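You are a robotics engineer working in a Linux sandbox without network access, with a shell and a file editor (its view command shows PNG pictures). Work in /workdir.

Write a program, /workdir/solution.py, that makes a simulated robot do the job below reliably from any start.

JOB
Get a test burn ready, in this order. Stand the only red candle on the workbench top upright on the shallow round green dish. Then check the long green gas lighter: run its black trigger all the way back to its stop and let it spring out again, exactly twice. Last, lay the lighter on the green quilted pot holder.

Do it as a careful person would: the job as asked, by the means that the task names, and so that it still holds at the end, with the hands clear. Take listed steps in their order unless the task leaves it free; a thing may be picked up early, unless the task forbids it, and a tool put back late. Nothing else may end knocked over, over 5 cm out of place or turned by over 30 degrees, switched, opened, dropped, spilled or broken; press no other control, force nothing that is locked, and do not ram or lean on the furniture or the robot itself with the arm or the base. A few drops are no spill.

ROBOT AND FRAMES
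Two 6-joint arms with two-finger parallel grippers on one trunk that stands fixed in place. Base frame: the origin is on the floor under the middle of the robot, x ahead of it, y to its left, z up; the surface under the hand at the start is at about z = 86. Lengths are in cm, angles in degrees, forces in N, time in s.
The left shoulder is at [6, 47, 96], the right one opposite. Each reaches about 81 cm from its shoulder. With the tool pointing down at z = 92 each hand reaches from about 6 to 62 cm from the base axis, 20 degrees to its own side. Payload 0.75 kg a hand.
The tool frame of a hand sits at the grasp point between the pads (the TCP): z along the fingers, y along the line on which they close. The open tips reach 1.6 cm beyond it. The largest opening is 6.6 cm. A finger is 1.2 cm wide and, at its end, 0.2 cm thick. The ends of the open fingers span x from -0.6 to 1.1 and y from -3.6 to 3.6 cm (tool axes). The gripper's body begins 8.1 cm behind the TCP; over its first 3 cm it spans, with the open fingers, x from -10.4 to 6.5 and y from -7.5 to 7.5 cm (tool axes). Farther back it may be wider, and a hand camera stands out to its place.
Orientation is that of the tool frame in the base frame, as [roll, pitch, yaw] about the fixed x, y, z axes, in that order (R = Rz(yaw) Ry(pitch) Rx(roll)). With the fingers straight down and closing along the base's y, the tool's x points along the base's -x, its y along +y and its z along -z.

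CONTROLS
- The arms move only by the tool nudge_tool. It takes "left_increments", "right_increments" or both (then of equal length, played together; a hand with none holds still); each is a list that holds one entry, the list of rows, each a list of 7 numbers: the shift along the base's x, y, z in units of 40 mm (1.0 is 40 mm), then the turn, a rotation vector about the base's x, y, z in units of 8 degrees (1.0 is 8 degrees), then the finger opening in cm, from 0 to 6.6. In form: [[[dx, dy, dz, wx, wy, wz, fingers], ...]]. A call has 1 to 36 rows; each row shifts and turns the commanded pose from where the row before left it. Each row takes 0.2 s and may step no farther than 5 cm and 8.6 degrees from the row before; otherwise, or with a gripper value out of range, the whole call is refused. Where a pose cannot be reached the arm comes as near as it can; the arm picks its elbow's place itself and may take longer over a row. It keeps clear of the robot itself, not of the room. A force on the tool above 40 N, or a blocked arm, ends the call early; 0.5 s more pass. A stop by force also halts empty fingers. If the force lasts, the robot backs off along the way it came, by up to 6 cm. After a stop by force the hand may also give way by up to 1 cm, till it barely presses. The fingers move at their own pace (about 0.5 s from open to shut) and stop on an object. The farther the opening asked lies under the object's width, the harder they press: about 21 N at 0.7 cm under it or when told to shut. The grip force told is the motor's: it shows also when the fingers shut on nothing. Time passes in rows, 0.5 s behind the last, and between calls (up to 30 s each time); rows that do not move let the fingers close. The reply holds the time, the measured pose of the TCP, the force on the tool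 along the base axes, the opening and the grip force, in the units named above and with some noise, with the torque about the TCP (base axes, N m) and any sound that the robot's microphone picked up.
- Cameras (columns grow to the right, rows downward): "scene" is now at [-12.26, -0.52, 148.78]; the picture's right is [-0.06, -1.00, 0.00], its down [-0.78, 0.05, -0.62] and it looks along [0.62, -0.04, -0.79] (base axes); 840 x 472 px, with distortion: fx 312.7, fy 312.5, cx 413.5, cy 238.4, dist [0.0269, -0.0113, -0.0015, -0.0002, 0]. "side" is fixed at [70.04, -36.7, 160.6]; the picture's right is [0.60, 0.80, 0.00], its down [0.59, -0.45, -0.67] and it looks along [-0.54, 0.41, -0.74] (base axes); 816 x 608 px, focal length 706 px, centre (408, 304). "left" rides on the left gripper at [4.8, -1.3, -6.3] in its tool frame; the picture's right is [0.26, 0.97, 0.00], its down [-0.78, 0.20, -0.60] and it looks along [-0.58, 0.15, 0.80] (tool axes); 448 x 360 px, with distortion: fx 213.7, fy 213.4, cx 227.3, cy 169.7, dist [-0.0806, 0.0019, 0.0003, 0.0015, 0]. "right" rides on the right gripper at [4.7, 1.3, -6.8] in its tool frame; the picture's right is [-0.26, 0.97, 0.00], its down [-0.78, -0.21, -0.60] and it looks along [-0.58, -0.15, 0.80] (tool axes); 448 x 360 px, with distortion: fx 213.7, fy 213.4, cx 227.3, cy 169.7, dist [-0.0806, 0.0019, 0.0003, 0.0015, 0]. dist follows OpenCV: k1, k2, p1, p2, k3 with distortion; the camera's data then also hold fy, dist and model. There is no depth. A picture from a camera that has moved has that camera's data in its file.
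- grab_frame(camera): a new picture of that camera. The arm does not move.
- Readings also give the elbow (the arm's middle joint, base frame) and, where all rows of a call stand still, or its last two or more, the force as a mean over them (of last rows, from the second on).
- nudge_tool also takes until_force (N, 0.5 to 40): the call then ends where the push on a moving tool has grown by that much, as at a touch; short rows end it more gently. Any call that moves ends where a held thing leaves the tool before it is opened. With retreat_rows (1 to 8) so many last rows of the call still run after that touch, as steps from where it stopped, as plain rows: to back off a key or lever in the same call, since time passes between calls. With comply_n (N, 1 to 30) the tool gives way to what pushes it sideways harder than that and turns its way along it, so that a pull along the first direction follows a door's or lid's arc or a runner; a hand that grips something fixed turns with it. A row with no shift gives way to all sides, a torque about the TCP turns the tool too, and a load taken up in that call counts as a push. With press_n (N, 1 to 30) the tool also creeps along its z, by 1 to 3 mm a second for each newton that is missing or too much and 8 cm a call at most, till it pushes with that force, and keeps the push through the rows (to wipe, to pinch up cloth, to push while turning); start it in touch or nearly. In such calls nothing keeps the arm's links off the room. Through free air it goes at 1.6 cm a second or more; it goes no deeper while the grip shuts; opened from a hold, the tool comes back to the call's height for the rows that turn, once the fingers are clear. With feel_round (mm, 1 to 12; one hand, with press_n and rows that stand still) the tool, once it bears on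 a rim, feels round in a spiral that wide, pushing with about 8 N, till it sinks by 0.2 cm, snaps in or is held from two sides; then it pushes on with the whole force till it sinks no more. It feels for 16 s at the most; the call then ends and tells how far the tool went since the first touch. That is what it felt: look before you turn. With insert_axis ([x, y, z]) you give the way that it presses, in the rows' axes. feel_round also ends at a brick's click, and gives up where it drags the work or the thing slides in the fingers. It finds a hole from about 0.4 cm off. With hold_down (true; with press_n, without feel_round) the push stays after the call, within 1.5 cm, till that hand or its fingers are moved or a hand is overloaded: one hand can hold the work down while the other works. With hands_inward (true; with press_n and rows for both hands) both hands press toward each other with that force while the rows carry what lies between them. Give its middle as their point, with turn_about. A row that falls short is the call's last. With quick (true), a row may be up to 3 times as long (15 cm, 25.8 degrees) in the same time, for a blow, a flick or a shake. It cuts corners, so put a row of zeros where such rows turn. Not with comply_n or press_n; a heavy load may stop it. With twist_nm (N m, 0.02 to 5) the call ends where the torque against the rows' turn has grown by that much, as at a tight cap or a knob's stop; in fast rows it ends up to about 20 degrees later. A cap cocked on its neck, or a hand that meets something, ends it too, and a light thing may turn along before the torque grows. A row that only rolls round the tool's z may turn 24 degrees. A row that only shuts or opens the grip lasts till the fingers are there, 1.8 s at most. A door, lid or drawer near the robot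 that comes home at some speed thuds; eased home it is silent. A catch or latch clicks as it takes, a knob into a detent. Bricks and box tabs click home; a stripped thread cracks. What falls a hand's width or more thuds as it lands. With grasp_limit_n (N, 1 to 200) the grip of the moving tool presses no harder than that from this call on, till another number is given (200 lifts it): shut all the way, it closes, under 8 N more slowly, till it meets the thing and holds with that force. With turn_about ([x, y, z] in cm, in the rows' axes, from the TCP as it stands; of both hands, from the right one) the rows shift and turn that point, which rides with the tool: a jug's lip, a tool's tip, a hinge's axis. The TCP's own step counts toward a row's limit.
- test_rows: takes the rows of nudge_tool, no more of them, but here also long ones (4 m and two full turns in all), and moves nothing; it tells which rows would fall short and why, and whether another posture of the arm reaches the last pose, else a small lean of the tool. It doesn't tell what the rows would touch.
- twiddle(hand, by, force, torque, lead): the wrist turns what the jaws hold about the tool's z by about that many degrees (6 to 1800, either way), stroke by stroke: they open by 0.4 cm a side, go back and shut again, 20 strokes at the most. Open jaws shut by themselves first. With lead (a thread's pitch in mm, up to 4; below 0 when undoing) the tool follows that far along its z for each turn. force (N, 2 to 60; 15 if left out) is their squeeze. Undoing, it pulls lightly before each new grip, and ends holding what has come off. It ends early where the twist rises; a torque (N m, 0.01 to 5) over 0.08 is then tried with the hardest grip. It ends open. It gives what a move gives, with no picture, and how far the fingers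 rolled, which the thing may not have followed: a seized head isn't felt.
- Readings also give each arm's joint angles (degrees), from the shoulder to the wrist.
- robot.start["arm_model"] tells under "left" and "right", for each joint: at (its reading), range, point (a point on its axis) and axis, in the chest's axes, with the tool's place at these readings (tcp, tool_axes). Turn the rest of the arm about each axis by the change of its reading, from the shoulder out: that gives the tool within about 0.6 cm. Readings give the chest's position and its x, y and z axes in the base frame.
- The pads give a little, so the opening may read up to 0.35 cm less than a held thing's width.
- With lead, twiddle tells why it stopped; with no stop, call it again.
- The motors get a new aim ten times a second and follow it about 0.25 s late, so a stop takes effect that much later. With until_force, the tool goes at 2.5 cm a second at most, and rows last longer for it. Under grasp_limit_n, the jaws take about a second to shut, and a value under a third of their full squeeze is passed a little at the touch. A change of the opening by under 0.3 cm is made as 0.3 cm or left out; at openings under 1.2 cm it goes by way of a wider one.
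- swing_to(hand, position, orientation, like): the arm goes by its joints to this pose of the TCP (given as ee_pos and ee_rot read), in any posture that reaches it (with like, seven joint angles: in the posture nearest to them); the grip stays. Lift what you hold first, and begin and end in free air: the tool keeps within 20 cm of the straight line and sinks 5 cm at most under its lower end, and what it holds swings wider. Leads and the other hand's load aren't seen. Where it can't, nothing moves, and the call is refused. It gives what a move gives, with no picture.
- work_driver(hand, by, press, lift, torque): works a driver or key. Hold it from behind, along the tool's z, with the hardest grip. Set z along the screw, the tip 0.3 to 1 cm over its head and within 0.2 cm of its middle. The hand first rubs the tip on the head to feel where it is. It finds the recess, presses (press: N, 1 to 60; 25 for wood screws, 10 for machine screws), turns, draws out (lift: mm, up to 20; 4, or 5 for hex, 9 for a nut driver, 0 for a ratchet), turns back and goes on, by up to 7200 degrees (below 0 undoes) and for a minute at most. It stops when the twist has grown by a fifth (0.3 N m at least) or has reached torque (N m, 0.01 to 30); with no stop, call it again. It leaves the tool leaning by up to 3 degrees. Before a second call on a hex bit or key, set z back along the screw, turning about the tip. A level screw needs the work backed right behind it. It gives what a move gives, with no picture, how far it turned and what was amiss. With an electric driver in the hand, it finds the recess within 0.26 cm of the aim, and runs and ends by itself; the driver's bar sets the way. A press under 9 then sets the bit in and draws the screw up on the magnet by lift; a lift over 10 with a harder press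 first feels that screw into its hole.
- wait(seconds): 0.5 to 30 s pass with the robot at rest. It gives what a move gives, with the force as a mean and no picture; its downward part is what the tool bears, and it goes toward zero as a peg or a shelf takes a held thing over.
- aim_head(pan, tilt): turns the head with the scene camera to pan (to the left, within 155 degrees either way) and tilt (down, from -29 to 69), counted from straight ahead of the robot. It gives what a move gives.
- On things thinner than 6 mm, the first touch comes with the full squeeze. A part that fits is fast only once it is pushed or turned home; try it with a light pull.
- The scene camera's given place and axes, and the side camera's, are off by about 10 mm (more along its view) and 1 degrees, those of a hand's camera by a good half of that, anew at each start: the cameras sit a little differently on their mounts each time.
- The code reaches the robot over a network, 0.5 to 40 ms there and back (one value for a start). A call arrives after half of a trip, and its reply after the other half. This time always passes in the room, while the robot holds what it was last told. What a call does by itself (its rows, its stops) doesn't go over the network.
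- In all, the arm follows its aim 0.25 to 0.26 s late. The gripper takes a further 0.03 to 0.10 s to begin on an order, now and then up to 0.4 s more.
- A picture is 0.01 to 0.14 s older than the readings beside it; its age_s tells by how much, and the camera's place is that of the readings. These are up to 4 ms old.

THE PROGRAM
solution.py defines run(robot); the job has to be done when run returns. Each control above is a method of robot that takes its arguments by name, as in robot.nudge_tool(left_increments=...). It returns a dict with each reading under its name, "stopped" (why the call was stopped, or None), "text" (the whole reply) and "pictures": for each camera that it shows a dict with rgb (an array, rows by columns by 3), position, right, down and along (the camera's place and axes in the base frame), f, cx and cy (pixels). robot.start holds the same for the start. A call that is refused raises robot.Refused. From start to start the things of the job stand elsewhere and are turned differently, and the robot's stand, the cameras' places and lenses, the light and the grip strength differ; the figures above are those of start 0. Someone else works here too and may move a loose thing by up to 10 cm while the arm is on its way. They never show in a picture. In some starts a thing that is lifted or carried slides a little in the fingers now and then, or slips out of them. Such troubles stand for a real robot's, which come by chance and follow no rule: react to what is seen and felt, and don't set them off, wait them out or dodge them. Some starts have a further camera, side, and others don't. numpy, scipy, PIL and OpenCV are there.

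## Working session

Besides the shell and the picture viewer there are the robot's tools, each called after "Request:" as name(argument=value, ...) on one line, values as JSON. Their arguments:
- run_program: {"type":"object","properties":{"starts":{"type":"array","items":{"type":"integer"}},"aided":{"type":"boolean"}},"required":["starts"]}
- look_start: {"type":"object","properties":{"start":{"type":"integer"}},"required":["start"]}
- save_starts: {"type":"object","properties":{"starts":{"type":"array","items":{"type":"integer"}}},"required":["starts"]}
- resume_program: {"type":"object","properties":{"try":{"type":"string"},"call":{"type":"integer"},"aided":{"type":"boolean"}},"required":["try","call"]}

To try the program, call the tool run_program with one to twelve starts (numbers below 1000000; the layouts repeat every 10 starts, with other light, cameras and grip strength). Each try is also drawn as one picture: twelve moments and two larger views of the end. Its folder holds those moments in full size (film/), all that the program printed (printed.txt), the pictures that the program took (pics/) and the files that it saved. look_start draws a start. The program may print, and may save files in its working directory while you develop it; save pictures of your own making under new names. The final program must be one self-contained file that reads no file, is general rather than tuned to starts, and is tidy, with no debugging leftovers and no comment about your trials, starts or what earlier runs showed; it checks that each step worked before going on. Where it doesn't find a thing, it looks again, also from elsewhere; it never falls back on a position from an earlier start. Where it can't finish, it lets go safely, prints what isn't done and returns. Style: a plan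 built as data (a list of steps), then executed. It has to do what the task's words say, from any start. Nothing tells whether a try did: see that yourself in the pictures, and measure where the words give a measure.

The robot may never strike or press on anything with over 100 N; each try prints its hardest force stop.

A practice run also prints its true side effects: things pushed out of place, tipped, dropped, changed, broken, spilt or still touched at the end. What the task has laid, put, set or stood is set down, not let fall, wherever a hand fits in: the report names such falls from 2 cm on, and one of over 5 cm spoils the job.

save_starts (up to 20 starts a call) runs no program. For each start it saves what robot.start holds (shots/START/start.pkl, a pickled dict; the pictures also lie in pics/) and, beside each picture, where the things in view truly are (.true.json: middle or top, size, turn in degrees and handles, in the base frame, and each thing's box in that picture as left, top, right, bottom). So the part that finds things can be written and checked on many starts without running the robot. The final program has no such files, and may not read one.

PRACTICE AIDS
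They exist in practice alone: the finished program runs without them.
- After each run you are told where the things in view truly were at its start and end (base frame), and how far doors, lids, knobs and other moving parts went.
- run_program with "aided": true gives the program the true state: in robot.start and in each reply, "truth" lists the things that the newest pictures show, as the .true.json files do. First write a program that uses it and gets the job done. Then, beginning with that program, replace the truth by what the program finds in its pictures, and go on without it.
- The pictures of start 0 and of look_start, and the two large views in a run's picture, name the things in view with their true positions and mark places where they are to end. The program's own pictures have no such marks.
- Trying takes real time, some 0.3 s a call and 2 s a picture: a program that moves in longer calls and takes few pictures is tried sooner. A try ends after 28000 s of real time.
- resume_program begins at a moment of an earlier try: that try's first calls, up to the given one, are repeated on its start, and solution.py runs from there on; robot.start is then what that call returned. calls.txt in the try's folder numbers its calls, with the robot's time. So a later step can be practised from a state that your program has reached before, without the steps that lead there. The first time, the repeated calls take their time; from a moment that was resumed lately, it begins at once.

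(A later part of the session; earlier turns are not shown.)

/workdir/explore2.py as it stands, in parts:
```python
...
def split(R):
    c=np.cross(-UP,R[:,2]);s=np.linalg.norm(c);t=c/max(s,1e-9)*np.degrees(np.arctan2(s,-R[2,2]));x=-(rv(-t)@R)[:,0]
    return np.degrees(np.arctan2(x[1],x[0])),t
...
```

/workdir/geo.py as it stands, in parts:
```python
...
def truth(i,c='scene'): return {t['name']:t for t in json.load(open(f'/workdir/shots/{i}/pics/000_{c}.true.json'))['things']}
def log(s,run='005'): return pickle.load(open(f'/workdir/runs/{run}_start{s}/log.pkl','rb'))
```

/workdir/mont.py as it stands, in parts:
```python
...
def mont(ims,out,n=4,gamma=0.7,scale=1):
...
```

```bash
cd /workdir && ls && cat p1_vision.py
```

```text
an1.py
an2.py
dev.py
dims.py
explore2.py
fingerba.py
fingers.pkl
geo.py
mont.py
p1_vision.py
pics
runs
shots
solution.py
start0
t1.py
t2.py
v
"""Get a test burn ready: candle on the dish, lighter clicked twice, lighter on the pot holder.

The head camera finds the things roughly. The hand cameras, calibrated against their own
fingers, then give each thing's place relative to the fingertips by fitting its outline.
Lengths are in cm, angles in degrees, forces in N.
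"""
from collections import namedtuple

import cv2
import numpy as np
from scipy.optimize import least_squares
from scipy.spatial.transform import Rotation

# ---------------------------------------------------------------- geometry

UP = np.array([0.0, 0.0, 1.0])
BENCH_Z = 86.0
WORK_AREA = ((12.0, 75.0), (-55.0, 65.0))


def rot(vector):
    """Rotation matrix of a rotation vector."""
    return cv2.Rodrigues(np.radians(np.asarray(vector, float)))[0]


def rotvec(matrix):
    return Rotation.from_matrix(matrix).as_rotvec(degrees=True)


def norm(vector):
    return float(np.linalg.norm(vector))


def flat(vector):
    return np.array([vector[0], vector[1], 0.0])


def direction(angle):
    return np.array([np.cos(np.radians(angle)), np.sin(np.radians(angle)), 0.0])


def angle_of(vector):
    return float(np.degrees(np.arctan2(vector[1], vector[0])))


def wrap(angle, period=360.0):
    return (angle + period / 2) % period - period / 2


def ramp(values, zero, one):
    return np.clip((values - zero) / (one - zero), 0.0, 1.0)


def grid(*axes):
    return np.stack(np.meshgrid(*axes, indexing="ij"), -1).reshape(-1, len(axes)).astype(float)


def ring(radius, z, count=48):
    return np.array([radius * direction(a) + z * UP for a in np.arange(count) * 360 / count])


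def rounded(corners, radius, heights=(-90, -60, -30, 0, 30, 60, 90)):
    """Points on the hull of balls round the given corners."""
    ball = np.vstack([ring(radius * direction(h)[0], radius * direction(h)[1], 24) for h in heights])
    return (corners[:, None] + ball).reshape(-1, 3)


def in_work_area(point):
    return all(low < value < high for value, (low, high) in zip(point, WORK_AREA))


# ---------------------------------------------------------------- the things

# A shape is a list of convex parts, each a cloud of surface points and the name of its colour.
# The candle's and the lighter's origins lie on their axes; the lighter's barrel points along x.
CANDLE_RADIUS, CANDLE_HALF = 1.9, 2.6
CANDLE = [(np.vstack([ring(CANDLE_RADIUS, -CANDLE_HALF), ring(CANDLE_RADIUS, CANDLE_HALF)]), "red")]
DISH_RADIUS, DISH_FLOOR = 5.5, 0.5
DISH = [(np.vstack([ring(DISH_RADIUS, 1.2), ring(DISH_RADIUS - 0.1, 1.5), ring(3.3, 0.0)]), "olive")]
HOLDER_TOP = 1.1
HOLDER = [(rounded(grid([-4.4, 4.4], [-4.4, 4.4], [0.2, 0.7]), 3.0, [0]), "green")]
LIGHTER = [(rounded(grid([-10.1, 0.1], [-0.9, 0.9], [-0.6, 0.6]), 0.4), "dark green"),
           (grid([-9.5, -5.3], [-0.7, 0.7], [1.0]), "pale")]
TRIGGER_TOP = np.array([-1.7, 0.0, 1.8])
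TRIGGER_TRAVEL = 0.5

# `tilt` is the small rotation by which the hand truly differs from its reading.
Sighting = namedtuple("Sighting", "position axes tilt quality")


# ---------------------------------------------------------------- pictures

def sample(image, pixels):
    """Image values at an array (..., 2) of pixels; zero outside the image."""
    maps = np.atleast_2d(pixels[..., 0]), np.atleast_2d(pixels[..., 1])
    values = cv2.remap(image, *(m.astype(np.float32) for m in maps), cv2.INTER_LINEAR)
    return values.reshape(pixels.shape[:-1] + image.shape[2:])


class Picture:
    """A camera frame with its pose, and soft masks of the colours that matter."""

    def __init__(self, data):
        self.lens = np.array([[data["f"], 0, data["cx"]],
                              [0, data.get("fy", data["f"]), data["cy"]], [0, 0, 1]], float)
        self.distortion = np.array(data.get("dist", np.zeros(5)), float)
        self.position = np.array(data["position"], float)
        self.axes = rot(rotvec(np.array([data["right"], data["down"], data["along"]]).T))
        self.pivot = None
        self.rgb = cv2.GaussianBlur(np.asarray(data["rgb"], np.float32), (0, 0), 0.9)
        self.clear = np.zeros(self.rgb.shape[:2], np.float32)
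        self.clear[3:-3, 3:-3] = 1
        self.masks = self._colour_masks()

    def _colour_masks(self):
        pixels = cv2.blur(self.rgb, (9, 9))[::3, ::3].reshape(-1, 3)
        black = pixels[pixels.sum(1) <= np.percentile(pixels.sum(1), 1)].mean(0)
        r, g, b = np.maximum(self.rgb - black + 2, 0.5).transpose(2, 0, 1)
        self.value = np.maximum(r, g)
        chroma = np.hypot(g - b, r - g)
        self.saturation = chroma / (self.value + 3)
        hue = wrap(np.degrees(np.arctan2(g - b, r - g)) - 90) + 90
        coloured = ramp(chroma, 2, 5)
        green = coloured * ramp(hue, 90, 110) * ramp(hue, 190, 175)
        vivid = ramp(self.saturation, 0.68, 0.8) * ramp(hue, 140, 132)
        return {
            "red": ramp(chroma, 4, 8) * ramp(hue, 24, 14) * ramp(hue, -35, -20)
            * ramp(self.saturation, 0.3, 0.45),
            "olive": coloured * ramp(hue, 52, 64) * ramp(hue, 120, 105) * ramp(self.saturation, 0.7, 0.55)
            * ramp(self.value, 110, 80),
            "green": green,
            "vivid green": green * vivid,
            "dark green": green * (1 - vivid),
            "pale": ramp(self.saturation, 0.55, 0.45) * ramp(hue, 90, 70) * ramp(self.value, 16, 28),
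        }

    def pixels_of(self, local):
        """Pixels of points given in the camera's own frame."""
        x, y = np.moveaxis(local[..., :2] / np.maximum(local[..., 2:], 0.5), -1, 0)
        k1, k2, p1, p2, k3 = self.distortion
        r2 = np.minimum(x * x + y * y, 3.0)
        scale = 1 + r2 * (k1 + r2 * (k2 + r2 * k3)) + 2 * (p1 * y + p2 * x)
        return np.stack([x * scale + p2 * r2, y * scale + p1 * r2], -1) \
            * np.diag(self.lens)[:2] + self.lens[:2, 2]

    def project(self, points, tilt=None):
        if tilt is not None and self.pivot is not None:
            points = self.pivot + (points - self.pivot) @ rot(tilt)
        return self.pixels_of((points - self.position) @ self.axes)

    def on_plane(self, pixels, z):
        """Where the pixels' rays meet a level plane; far off for rays that do not."""
        ideal = cv2.undistortPoints(np.asarray(pixels, float).reshape(-1, 1, 2), self.lens, self.distortion)
        rays = np.c_[ideal[:, 0], np.ones(len(ideal))] @ self.axes.T
        return self.position + rays * (self.position[2] - z) / np.maximum(-rays[:, 2:], 0.01)

    def blobs(self, colour, least=25):
        """Pixel lists of the patches of a colour, largest first."""
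        mask = (self.masks[colour] * self.clear > 0.5).astype(np.uint8)
        mask = cv2.morphologyEx(mask, cv2.MORPH_OPEN, np.ones((4, 4), np.uint8))
        _, labels, stats, _ = cv2.connectedComponentsWithStats(mask)
        areas = stats[1:, cv2.CC_STAT_AREA]
        return [np.argwhere(labels == i + 1)[:, ::-1] for i in np.argsort(-areas)[:8] if areas[i] >= least]

    def hide(self, pixels, margin=3):
        """Leave the hull of these pixels out of all fitting."""
        hull = cv2.convexHull(np.clip(pixels, -2000, 2000).astype(np.int32))
        cv2.fillConvexPoly(self.clear, hull, 0)
        cv2.polylines(self.clear, [hull], True, 0, 2 * margin)

    def mean(self, image, pixels):
        """Mean of an image over those of the pixels that are in clear view."""
        weights = sample(self.clear, pixels)
        return float((sample(image, pixels) * weights).sum() / max(weights.sum(), 1.0))

    def edges(self, pixels, normals, reach, colour=None):
        """Seek along each normal where a colour ends or, with none given, the sharpest change."""
        step, width = (1.0, 3) if colour else (0.25, 4)
        offsets = np.arange(-reach - (width - 0.5) * step, reach + width * step, step)
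        lines = pixels[:, None] + offsets[:, None] * normals[:, None]
        sums = np.cumsum(sample(self.masks[colour] if colour else self.rgb, lines), 1) / width
        sums = np.concatenate([0 * sums[:, :1], sums], 1)
        drop = 2 * sums[:, width:-width] - sums[:, :-2 * width] - sums[:, 2 * width:]
        strength = drop / 0.3 if colour else np.linalg.norm(drop, axis=2) / 2.5
        places = np.linspace(-reach, reach, strength.shape[1])
        best = (strength * (1 - 0.25 * np.abs(places) / reach)).argmax(1)
        found = pixels + places[best, None] * normals
        good = (strength.max(1) > 1) & (np.abs(places[best]) < reach) & (sample(self.clear, found) > 0.9)
        return found, good


def unit_normals(pixels, further):
    tangents = further - pixels
    return tangents[:, ::-1] * [1, -1] / (np.linalg.norm(tangents, axis=1, keepdims=True) + 1e-9)


# ---------------------------------------------------------------- hand cameras

FINGERTIP = np.array([0.29, 0.0, 1.6])


def finger_corners(opening, side, length=1.0):
    """The outline of one finger's end in the tool frame: outer edge, tip, inner edge."""
    outer, inner = np.array([0.775, 0.225, 1.6]), np.array([-0.19, -0.01, 1.6])
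    corners = np.array([outer + length * np.array([0.536, 1.079, -2.6]), outer, [0.775, -0.01, 1.6],
                        inner, inner + length * np.array([-1.607, 0.441, -4.5])])
    return (corners + [0, opening / 2, 0]) * [1, side, 1]


def calibrate_mount(picture, place, axes, opening):
    """Refine a hand camera's pose in the tool frame from its view of the open fingers.

    Returns the place, the axes and the share of the fingers' outline that agrees.
    """
    points, ahead = [], []
    for side in (-1, 1):
        corners = finger_corners(opening, side)
        for first, count in ((0, 14), (2, 6), (3, 18)):
            span = corners[first + 1] - corners[first]
            line = corners[first] + np.linspace(0.15, norm(span) - 0.15, count)[:, None] * span / norm(span)
            points.append(line)
            ahead.append(line - 0.01 * side * span)
    points, ahead = np.vstack(points), np.vstack(ahead)

    def seen(x, which):
        return picture.pixels_of(((which - place) @ axes - x[:3]) @ rot(x[3:]))

    normals = unit_normals(seen(np.zeros(6), points), seen(np.zeros(6), ahead))
    shifts = grid(np.arange(-2, 2, 0.13), np.arange(-2, 2, 0.13), np.arange(-3, 3, 0.3))
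    trial = picture.pixels_of((points - place) @ axes - shifts[:, None])
    light = np.log(picture.value + 25)
    contrast = np.clip(sample(light, trial + 4 * normals) - sample(light, trial - 4 * normals), -0.7, 0.7)
    x = np.r_[shifts[contrast.sum(1).argmax()], 0, 0, 0]
    for reach in (6, 3, 2):
        normals = unit_normals(seen(x, points), seen(x, ahead))
        found, good = picture.edges(seen(x, points), normals, reach)

        def misses(x):
            return ((seen(x, points) - found) * normals).sum(1)

        x = least_squares(lambda x: np.r_[misses(x)[good] / 0.5, x / [0.6, 0.6, 1, 0.5, 0.5, 0.5]],
                          x, loss="soft_l1", f_scale=2).x
    return place + axes @ x[:3], axes @ rot(x[3:]), float(np.mean(good & (np.abs(misses(x)) < 1)))


# ---------------------------------------------------------------- finding things

def outline(cloud, pixels, count):
    """Evenly spread points on a convex part's outline, and points just further along it."""
    hull = cv2.convexHull(pixels.astype(np.float32), returnPoints=False)[:, 0]
    corners = cloud[np.r_[hull, hull[0]]]
    walked = np.r_[0, np.cumsum(np.linalg.norm(np.diff(corners, axis=0), axis=1))]
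    stops = (np.arange(count) + 0.5) * walked[-1] / count
    return [np.stack([np.interp(stops + more, walked, c) for c in corners.T], 1) for more in (0, 0.02)]


def fit_shape(picture, shape, position, axes, tilt=(0, 0, 0), free_z=0.6, free_tilt=3.0):
    """Fit a shape's outline: its place and turn, and for a hand camera the hand's true tilt."""
    if picture.pivot is None:
        free_z, free_tilt, reaches = 0.02, 1.0, (8, 4, 2, 1.5)
    else:
        reaches = (20, 12, 6, 3, 2)
    start = np.r_[0, 0, 0, 0, tilt[:2]].astype(float)
    spread = np.array([5, 5, free_z, 20, free_tilt, free_tilt])

    def placed(x, points):
        return position + x[:3] + points @ (rot(UP * x[3]) @ axes).T

    def seen(x, points):
        return picture.project(placed(x, points), (x[4], x[5], 0))

    def undistorted(x, points):
        world = placed(x, points)
        if picture.pivot is not None:
            world = picture.pivot + (world - picture.pivot) @ rot((x[4], x[5], 0))
        local = (world - picture.position) @ picture.axes
        return 1000 * local[:, :2] / np.maximum(local[:, 2:], 0.5)

    x = start
    for reach in reaches:
        rough = reach > 3
        parts = []
        for (cloud, colour), count in zip(shape, (90, 36)):
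            points, ahead = outline(cloud, undistorted(x, cloud), count)
            normals = unit_normals(seen(x, points), seen(x, ahead))
            parts.append((points, normals,
                          *picture.edges(seen(x, points), normals, reach, colour if rough else None)))
        points, normals, found, good = (np.concatenate(column) for column in zip(*parts))
        if good.sum() < 12:
            return Sighting(position, axes, np.array(tilt, float), 0.0)
        noise = reach / 3 if rough else 0.8

        def misses(x):
            return ((seen(x, points) - found) * normals).sum(1)

        def costs(x):
            scaled = misses(x)[good] / noise
            return np.r_[0.6 * np.sign(scaled) * np.sqrt(np.log1p(scaled ** 2)), (x - start) / spread]

        x = least_squares(costs, x, x_scale=[1, 1, 1, 5, 5, 5], max_nfev=15).x
    in_view = sample(picture.clear, seen(x, points)) > 0.9
    quality = (good & (np.abs(misses(x)) < 1.2)).sum() / max(in_view.sum(), 0.5 * len(points))
    return Sighting(position + x[:3], rot(UP * x[3]) @ axes, np.r_[x[4:], 0], float(quality))
```

```bash
cd /workdir && cat explore2.py && cat geo.py dev.py mont.py
```

```text
import numpy as np, pickle
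from scipy.spatial.transform import Rotation as Rot
LOG=[];MOV=[]
UP=np.array([0,0,1.])
def rv(v): return Rot.from_rotvec(v,degrees=True).as_matrix()
def lg(R): return Rot.from_matrix(R).as_rotvec(degrees=True)
def wrap(a): return (a+180)%360-180
def hd(a): return np.array([np.cos(np.radians(a)),np.sin(np.radians(a)),0])
def orient(head,lean=0,toward=None):
    toward=head if toward is None else toward
    return rv(np.cross(hd(toward),UP)*lean)@np.array([-hd(head),hd(head+90),-UP]).T
def split(R):
    c=np.cross(-UP,R[:,2]);s=np.linalg.norm(c);t=c/max(s,1e-9)*np.degrees(np.arctan2(s,-R[2,2]));x=-(rv(-t)@R)[:,0]
    return np.degrees(np.arctan2(x[1],x[0])),t
def fk(m,q):
    R=np.eye(3);t=np.array([0,0,96.]);A=[];P=[]
    for a,p,d in zip(np.array(m['axis']),np.array(m['point']),np.array(q)-m['at']):
        A.append(R@a);P.append(R@p+t);Q=rv(a*d);t=t+R@(p-Q@p);R=R@Q
    return R@m['tcp']+t,R@np.array(m['tool_axes']).T,np.array(A),np.array(P)
K=np.array([43,265,1,227,10.4,37.1,10.4])
TIP=np.array([.29,0,1.6])
def run(robot):
  try: run2(robot)
  finally: pickle.dump((LOG,MOV,robot.start['arm_model']),open('log.pkl','wb'))
def run2(robot):
    S={'r':robot.start,'left':6.6,'right':6.6,'T':{t['name']:t for t in robot.start['truth']},'tag':''}
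    SH={'left':np.array([6,47,96.]),'right':np.array([6,-47,96.])}
    def upd(r):
        for t in r.get('truth',[]): S['T'][t['name']]=t
    def pose(h): r=S['r'];return np.array(r[h+'_ee_pos']),Rot.from_euler('xyz',r[h+'_ee_rot'],degrees=True).as_matrix()
    def bearing(h,p): d=p-SH[h];return np.degrees(np.arctan2(d[1],d[0]))
    def show(tag,h):
        r=S['r'];T=S['T']
        print(tag,r['t'],r[h+'_ee_pos'],r[h+'_ee_rot'],r[h+'_ft_force'],r[h+'_opening'],r[h+'_gripper_force'],r['stopped'],T['lighter trigger']['now'],T['lighter trigger']['centre'],[l for l in r['text'].split('\n') if not l.startswith(('left','right','chest','head','t:'))],file=F)
    F=open('out.txt','w')
    def slim(r): return {k:v for k,v in r.items() if k not in('truth','pictures')}
    MOV.append(dict(r=slim(robot.start)))
    def nudge(h,rows,**k):
        S['r']=robot.nudge_tool(**{h+'_increments':[[list(map(float,x)) for x in rows]]},**k);upd(S['r'])
        MOV.append(dict(h=h,rows=rows,r=slim(S['r']),T=dict(S['T']),tag=S['tag']))
        if S['r']['stopped']: show('STOP',h)
    def shift(h,d,w=(0,0,0),step=3,**k):
        d=np.array(d,float);w=np.array(w,float)
        n=int(max(1,np.ceil(np.linalg.norm(d)/step),np.ceil(np.linalg.norm(w)/7)))
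        nudge(h,[list(d/n/4)+list(w/n/8)+[S[h]]]*n,**k)
    def go(h,p,R,n=2,step=1.5):
        p=np.array(p,float)
        for i in range(n):
            P,Q=pose(h);a,ta=split(Q);b,tb=split(R);ba,bb=bearing(h,P),bearing(h,p)
            a=ba+wrap(a-ba);b=bb+wrap(b-bb)
            N=int(np.ceil(max(1,np.linalg.norm(p-P)/step,(abs(b-a)+np.linalg.norm(tb-ta))/7.5)));rows=[]
            for j in range(1,N+1):
                s=j/N;Q2=rv(ta+s*(tb-ta))@orient(a+s*(b-a));rows.append(list((p-P)/N/4)+list(lg(Q2@Q.T)/8)+[S[h]]);Q=Q2
            for j in range(0,N,36): nudge(h,rows[j:j+36])
    def grip(h,o): S[h]=o;shift(h,[0,0,0])
    def pic(c,tag):
        r=robot.grab_frame(camera=c);upd(r);LOG.append(dict(tag=tag,cam=c,p=r['pictures'][c],r=slim(S['r']),T=dict(S['T'])))
    def lean(h,p,head,toward,lim):
        for l in range(0,56):
            if np.linalg.norm(p-20*orient(head,l,toward)[:,2]-SH[h])<lim: break
        return l
    T=S['T']
    def park(h): go(h,[30,66 if h=='left' else -60,106],orient(0),1,3.5)
    park('left');park('right')
    S['r']=robot.aim_head(pan=5,tilt=52);pic('scene','survey');pic('left','park');pic('right','park')
    h='right';G=np.array([.25,0,.8])
    c=np.array(T['red candle']['centre']);b=bearing(h,c);l=lean(h,c+UP,b,b,55.5);R=orient(b,l);print('lean',l)
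    for z in (11,6,3.5,0):
        c=np.array(T['red candle']['centre']);c[2]=89.7;go(h,c-R@G-R[:,2]*z,R,3,3 if z>10 else 1);pic(h,'candle')
    grip(h,0);show('grip',h);pic(h,'held');print(T['red candle'],file=F)
    go(h,c-R@G+5*UP-hd(b),R,1,1);pic(h,'held');pic('scene','held');print(T['red candle'],file=F);show('lift',h)
    d=np.array(T['candle dish']['centre']);d[2]=94.7;R=orient(bearing(h,d),l);go(h,d-R@G,R);pic(h,'held');pic('scene','held');show('over',h);print(T['red candle'],file=F)
    d=np.array(T['candle dish']['centre']);d[2]=91.7;go(h,d-R@G,R,2);pic(h,'held');S['tag']='set'
    for i in range(12):
        shift(h,[0,0,-.3]);show('set',h);print('     ',T['red candle']['centre'],T['red candle']['tilt'],file=F)
        if S['r'][h+'_ft_force'][2]>17:break
    S['tag']=''
    pic(h,'held');grip(h,6.6);pic(h,'placed');shift(h,-6*R[:,2]);pic(h,'placed');shift(h,[0,0,6]);pic(h,'placed');print(T['red candle'],file=F)
    park(h);pic('scene','survey')
    h='left';L=T['long gas lighter'];head=L['yaw']-90;c=np.array(T['lighter trigger']['handles'][0]);b=bearing(h,c)
    if abs(wrap(head-b))>150: head+=180
    l=lean(h,c+1.6*UP,head,b,53);R=orient(head,l,b);print('lean',l,wrap(head-b))
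    for z in (10,5,2.5,1.2):
        c=np.array(T['lighter trigger']['handles'][0]);go(h,c-R@TIP+z*UP,R,3,3 if z>9 else 1);pic(h,'lighter')
    grip(h,0);pic(h,'shut');S['tag']='app'
    for i in range(5): shift(h,[0,0,-.3]);show('app',h)
    m=robot.start['arm_model'][h];q=np.array(S['r'][h+'_joint angles']);P,Q,A,O=fk(m,q)
    J=np.cross(A,P+Q@TIP-O)/100;dq=np.degrees(J@-UP/K)*2;S['tag']='press';back=[]
    for i in range(20):
        q=q+dq;P2,Q2,_,_=fk(m,q);shift(h,P2-P,lg(Q2@Q.T));back.append((P-P2,-lg(Q2@Q.T)));P,Q=P2,Q2;show('press',h)
        if np.linalg.norm(S['r'][h+'_ft_force'])>34 or S['r']['stopped']:break
    pic(h,'press');S['tag']='rel'
    for d,w in back[::-1]:
        shift(h,d,w);show('rel',h)
    S['tag']=''
    shift(h,[0,0,3]);grip(h,6.6);pic(h,'lighter')
    L=T['long gas lighter'];ax=hd(L['yaw']+90);c=np.array(L['centre'])-4.5*ax;c[2]=86.6;head+=(L['yaw']+90-head+90)%180-90
    tw=head if abs(wrap(head-b))<90 else head+180
    l=lean(h,c+2*UP,head,tw,55);R=orient(head,l,tw);print('lean',l)
    for z in (5,2.5,0): go(h,c-R@TIP+z*UP,R,3,1);pic(h,'lighter');show('dn',h)
    grip(h,0);show('grip',h);pic(h,'lheld');shift(h,[0,0,5],step=1);pic(h,'lheld');print(T['long gas lighter'],file=F);show('lift',h)
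    d=np.array(T['pot holder']['centre']);d[2]=91;R=rv(UP*(bearing(h,d)-b))@R;go(h,d-R@TIP,R);pic(h,'lheld');pic('scene','lheld');show('over',h);print(T['long gas lighter'],file=F)
    d=np.array(T['pot holder']['centre']);d[2]=89;go(h,d-R@TIP,R);S['tag']='lset'
    for i in range(12):
        shift(h,[0,0,-.3]);show('set',h);print('     ',T['long gas lighter']['centre'],T['long gas lighter']['tilt'],file=F)
        if S['r'][h+'_ft_force'][2]>17:break
    S['tag']=''
    grip(h,6.6);shift(h,[0,0,8]);pic(h,'lplaced');park(h);pic('scene','end');F.close()
import numpy as np, cv2, pickle, json
from scipy.spatial.transform import Rotation as Rot
np.set_printoptions(precision=2,suppress=True,linewidth=160)
def pose(r,h): return np.array(r[h+'_ee_pos']),Rot.from_euler('xyz',r[h+'_ee_rot'],degrees=True).as_matrix()
def camR(p): 
    u,_,vt=np.linalg.svd(np.array([p['right'],p['down'],p['along']]).T); return u@vt
def projc(p,X):
    X=np.atleast_2d(X);x=X[:,0]/X[:,2];y=X[:,1]/X[:,2]
    k1,k2,p1,p2,k3=p.get('dist',[0]*5);r2=x*x+y*y;s=1+k1*r2+k2*r2**2+k3*r2**3
    return np.c_[p['f']*(x*s+2*p1*x*y+p2*(r2+2*x*x))+p['cx'],p.get('fy',p['f'])*(y*s+p1*(r2+2*y*y)+2*p2*x*y)+p['cy']]
def proj(p,X): return projc(p,(np.atleast_2d(X)-np.array(p['position']))@camR(p))
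def start(i): return pickle.load(open(f'/workdir/shots/{i}/start.pkl','rb'))
def truth(i,c='scene'): return {t['name']:t for t in json.load(open(f'/workdir/shots/{i}/pics/000_{c}.true.json'))['things']}
def log(s,run='005'): return pickle.load(open(f'/workdir/runs/{run}_start{s}/log.pkl','rb'))
from geo import *
from mont import mont
import importlib,sys
import p1_vision as V
def mounts(L):
    M={}
    for l in L:
        if l['tag']=='park':
            h=l['cam'];P,R=pose(l['r'],h);p=V.Picture(l['p']);M[h]=V.calibrate_mount(p,R.T@(p.position-P),R.T@p.axes,l['r'][h+'_opening'])
    return M
def pic(l,M):
    p=V.Picture(l['p']);h=l['cam']
    if h!='scene':
        P,R=pose(l['r'],h);p.position=P+R@M[h][0];p.axes=R@M[h][1];p.pivot=P
        for s in(-1,1): p.hide(p.project(P+V.finger_corners(l['r'][h+'_opening'],s,1.5)@R.T))
    return p
def draw(l,p,shape,s,col=(0,255,255),im=None):
    im=cv2.resize(l['p']['rgb'][:,:,::-1],None,fx=2,fy=2,interpolation=cv2.INTER_CUBIC) if im is None else im
    for cloud,c in shape:
        u=p.project(s.position+cloud@s.axes.T,s.tilt);pts,_=V.outline(cloud,u,70)
        for q in p.project(s.position+pts@s.axes.T,s.tilt): cv2.circle(im,tuple(int(round(2*x+.5)) for x in q),1,col,-1)
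    return im
def tpose(l,n):
    t=l['T'][n];c=np.array(t['centre'])
    if n=='red candle': return c-[0,0,3.2-V.CANDLE_HALF],np.eye(3)
    if n=='long gas lighter': return c,V.rot([0,0,t['yaw']+90])
    c[2]=86;return c,V.rot([0,0,t['yaw']])
import sys,cv2,numpy as np,glob
def mont(ims,out,n=4,gamma=0.7,scale=1):
    ims=[cv2.imread(i) if isinstance(i,str) else i for i in ims]
    h=max(i.shape[0] for i in ims);w=max(i.shape[1] for i in ims)
    ims=[cv2.copyMakeBorder(i,0,h-i.shape[0],0,w-i.shape[1],0) for i in ims]
    while len(ims)%n: ims.append(ims[0]*0)
    im=np.vstack([np.hstack(ims[j:j+n]) for j in range(0,len(ims),n)])
    im=(255*(im/255.)**gamma).astype('uint8')
    if scale!=1: im=cv2.resize(im,None,fx=scale,fy=scale,interpolation=cv2.INTER_AREA if scale<1 else cv2.INTER_CUBIC)
    cv2.imwrite(out,im)
if __name__=='__main__':
    ims=[]
    for f in sys.argv[3:]:
        im=cv2.imread(f); cv2.putText(im,f.split('/')[-1][:-4],(4,14),0,.45,(255,255,0),1); ims.append(im)
    mont(ims,'v/a.png',int(sys.argv[1]),scale=float(sys.argv[2]))
```

View /workdir/start0/pics/000_scene.png

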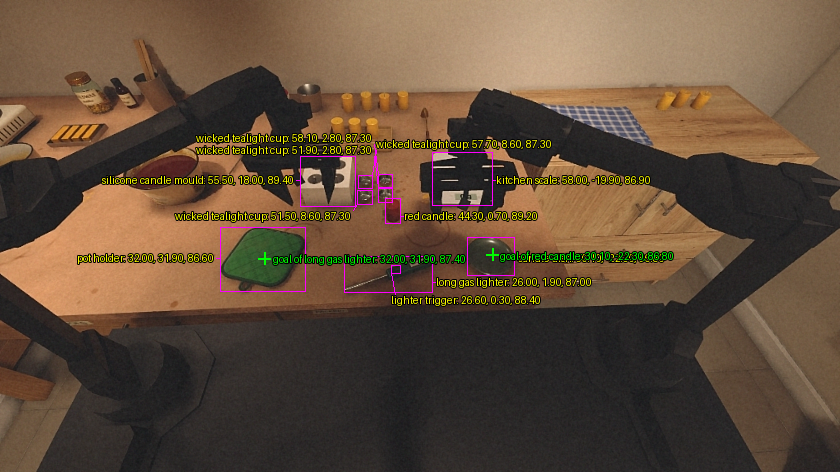

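```bash
cd /workdir && cat > t3.py <<'E'
from dev import *
ims=[]
for s in range(10):
    L,M,_=log(s)
    l=[l for l in L if l['tag']=='survey'][0]
    ims.append(l['p']['rgb'][110:400,180:680,::-1])
mont(ims,'v/a.png',3,gamma=.7)
E
python3 t3.py; python3 - <<'E'
import sys;sys.path.insert(0,'/workdir')
from geo import *
T=truth(0)
for k,v in T.items(): print(k,{a:b for a,b in v.items() if a not in('name','box')})
E
```

```text
red candle {'centre': [44.3, 0.7, 89.2], 'size': [3.8, 3.8, 6.4], 'yaw': 28.0, 'tilt': 0, 'foot_top_z': [86.0, 92.4]}
candle dish {'centre': [30.1, -22.3, 86.8], 'size': [11.2, 10.9, 1.5], 'yaw': -101.0, 'tilt': 0, 'foot_top_z': [86.0, 87.5]}
lighter trigger {'centre': [26.6, 0.3, 88.4], 'handles': [[26.6, 0.3, 88.8]], 'moves': 'slides', 'axis': [0.0, 0.0, -1.0], 'now': -0.0, 'shut_open': [0.0, 0.5]}
long gas lighter {'centre': [26.0, 1.9, 87.0], 'size': [2.6, 21.0, 2.0], 'yaw': 19.0, 'tilt': 0, 'foot_top_z': [86.0, 88.0]}
pot holder {'centre': [32.0, 31.9, 86.6], 'size': [15.2, 16.6, 1.2], 'yaw': 73.0, 'tilt': 0, 'foot_top_z': [86.0, 87.2]}
nail {'centre': [58.3, 20.8, 90.2], 'size': [0.7, 0.7, 7.0], 'yaw': -90.0, 'tilt': 0, 'foot_top_z': [86.7, 93.7]}
wicked tealight cup {'centre': [58.1, 2.8, 87.3], 'size': [3.9, 3.9, 2.6], 'yaw': -90.0, 'tilt': 0, 'foot_top_z': [86.0, 88.6]}
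silicone candle mould {'centre': [55.5, 18.0, 89.4], 'size': [12.5, 12.5, 6.8], 'yaw': -90.0, 'tilt': 0, 'foot_top_z': [86.0, 92.8]}
kitchen scale tare button {'centre': [49.1, -24.9, 87.9], 'handles': [[49.1, -24.9, 88.1]], 'moves': 'slides', 'axis': [0.0, 0.0, -1.0], 'now': -0.0, 'shut_open': [0.0, 0.2]}
kitchen scale {'centre': [58.0, -19.9, 86.9], 'size': [17.0, 22.0, 1.8], 'yaw': -93.0, 'tilt': 0, 'foot_top_z': [86.0, 87.8]}
```

View /workdir/v/a.png

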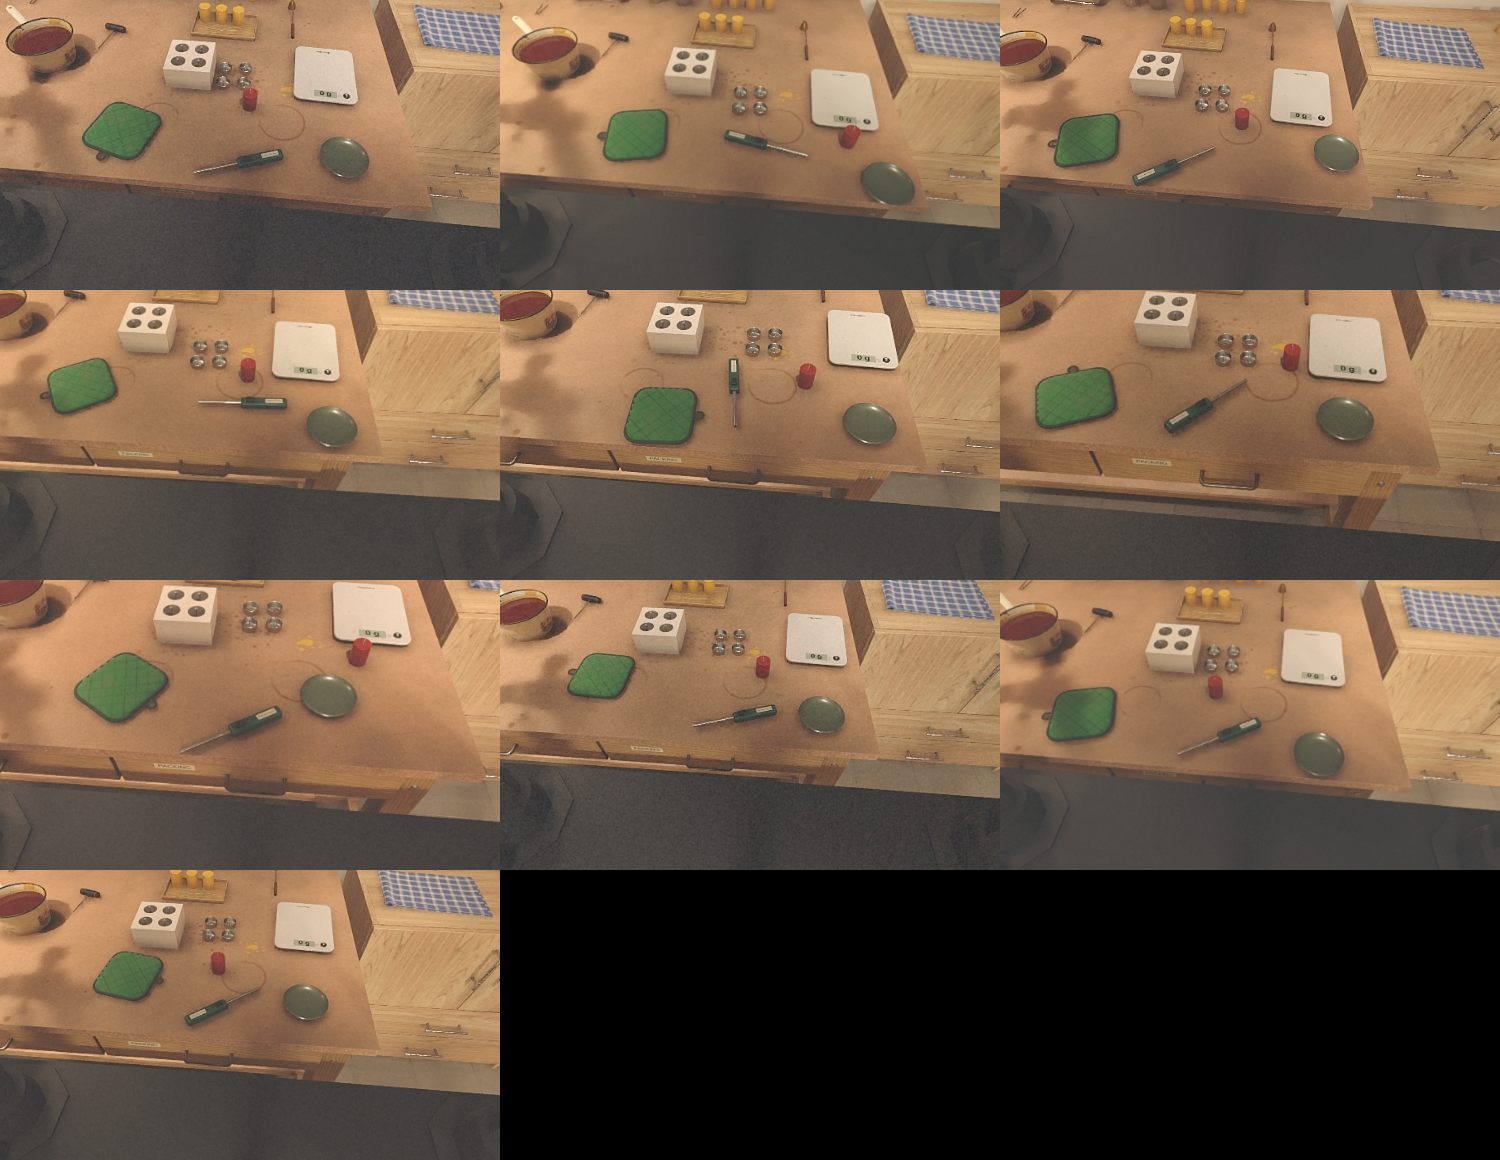

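```bash
cd /workdir && sed -n 62,78p runs/005_start7/calls.txt | cut -c1-150; grep -E "^(app|press|STOP)" runs/005_start7/out.txt | cut -c1-200 | head -30
```

```text
62 55.8 s nudge_tool
63 56.5 s nudge_tool
64 56.5 s grab_frame
65 57.4 s nudge_tool
66 58.1 s nudge_tool
67 58.8 s nudge_tool
68 58.8 s grab_frame
69 59.9 s nudge_tool
70 59.9 s grab_frame
71 60.6 s nudge_tool
72 61.3 s nudge_tool
73 62.0 s nudge_tool
74 62.8 s nudge_tool
75 63.5 s nudge_tool
76 64.2 s nudge_tool
77 64.9 s nudge_tool
78 65.6 s nudge_tool
app 60.6 [32.7, 2.07, 91.11] [179.0, 3.2, 107.9] [-2.1, 4.5, 3.3] 0.0 23.2 None -0.0 [32.7, 2.1, 88.4] []
app 61.3 [32.74, 1.97, 91.01] [179.0, 3.5, 107.9] [2.5, -3.2, 6.1] 0.0 24.1 None -0.0 [32.7, 2.1, 88.4] []
app 62.0 [32.72, 2.01, 90.72] [178.9, 3.5, 107.9] [2.6, -3.3, 6.2] 0.0 22.5 None -0.0 [32.7, 2.1, 88.4] []
app 62.8 [32.72, 2.0, 90.55] [178.9, 3.6, 107.9] [5.5, -7.9, 12.3] 0.0 23.6 None 0.12 [32.7, 2.1, 88.3] []
app 63.5 [32.76, 1.92, 90.55] [178.9, 3.9, 107.9] [2.4, -3.1, 12.1] 0.0 22.8 None 0.11 [32.8, 2.0, 88.3] []
press 64.2 [32.76, 1.92, 90.46] [178.8, 3.9, 107.9] [5.6, -7.1, 14.3] 0.0 23.5 None 0.18 [32.8, 2.0, 88.2] []
press 64.9 [32.76, 1.91, 90.43] [178.8, 4.0, 107.9] [6.1, -10.0, 14.6] 0.0 22.8 None 0.21 [32.8, 2.0, 88.2] []
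press 65.6 [32.76, 1.92, 90.43] [178.8, 4.0, 107.9] [1.5, 0.2, 13.0] 0.0 23.4 None 0.24 [32.8, 2.0, 88.1] []
press 66.3 [32.77, 1.91, 90.37] [178.8, 3.9, 107.9] [-5.5, 8.9, 9.5] 0.0 23.2 None 0.29 [32.8, 2.0, 88.1] []
press 67.0 [32.76, 1.93, 90.28] [178.8, 3.9, 107.9] [6.6, -11.8, 19.3] 0.0 23.0 None 0.36 [32.8, 2.0, 88.0] ['heard: click']
press 67.7 [32.75, 1.93, 90.28] [178.8, 3.9, 107.9] [3.7, -3.3, 18.8] 0.0 23.2 None 0.36 [32.8, 2.0, 88.0] []
press 68.4 [32.74, 1.96, 90.23] [178.8, 3.9, 107.9] [-2.2, 5.8, 15.1] 0.0 22.9 None 0.41 [32.7, 2.0, 88.0] []
press 69.1 [32.7, 1.99, 90.18] [178.8, 3.8, 107.9] [6.6, -12.8, 23.1] 0.0 23.9 None 0.46 [32.7, 2.0, 87.9] []
press 69.8 [32.69, 2.0, 90.16] [178.8, 3.8, 107.8] [5.7, -8.7, 22.8] 0.0 23.2 None 0.48 [32.7, 2.0, 87.9] []
press 70.5 [32.67, 2.03, 90.13] [178.9, 3.7, 107.8] [3.7, -5.3, 23.0] 0.0 22.9 None 0.5 [32.7, 2.1, 87.9] []
STOP 71.6 [32.71, 2.03, 90.54] [178.9, 4.3, 107.9] [0.4, 0.4, 6.1] 0.08 2.0 stopped in row 1 (left hand): the force on the tool passed its limit at 40 N (the readings are from after the stop); the com
press 71.6 [32.71, 2.03, 90.54] [178.9, 4.3, 107.9] [0.4, 0.4, 6.1] 0.08 2.0 stopped in row 1 (left hand): the force on the tool passed its limit at 40 N (the readings are from after the stop); the co
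```

```bash
cd /workdir && cat > solution.py <<'E'
import numpy as np
def run(robot):
    h='left';S={'r':robot.start}
    def show(tag,r):
        S['r']=r
        T={t['name']:t for t in r['truth']}
        print(tag,r['t'],r[h+'_ee_pos'],r[h+'_ee_rot'],r[h+'_ft_force'],r.get(h+'_mean force'),T['lighter trigger']['now'],T['lighter trigger']['centre'],(r['stopped'] or '')[:60],[l[:150] for l in r['text'].split('\n') if not l.startswith(('left','right','chest','head','t:','stopped'))])
    def n(tag,rows,**k): show(tag,robot.nudge_tool(left_increments=[rows],**k))
    Z=[0]*7
    n('dn',[[0,0,-.1,0,0,0,0]]*2)
    for f in (8,12,16,20,24):
        n('p%d'%f,[Z]*8,press_n=f,insert_axis=[0,0,-1])
        show('  w',robot.wait(seconds=1))
        show('  w',robot.wait(seconds=1))
        if S['r']['stopped']:break
    n('up',[[0,0,.15,0,0,0,0]]*5)
E
```

```text
(no output)
```

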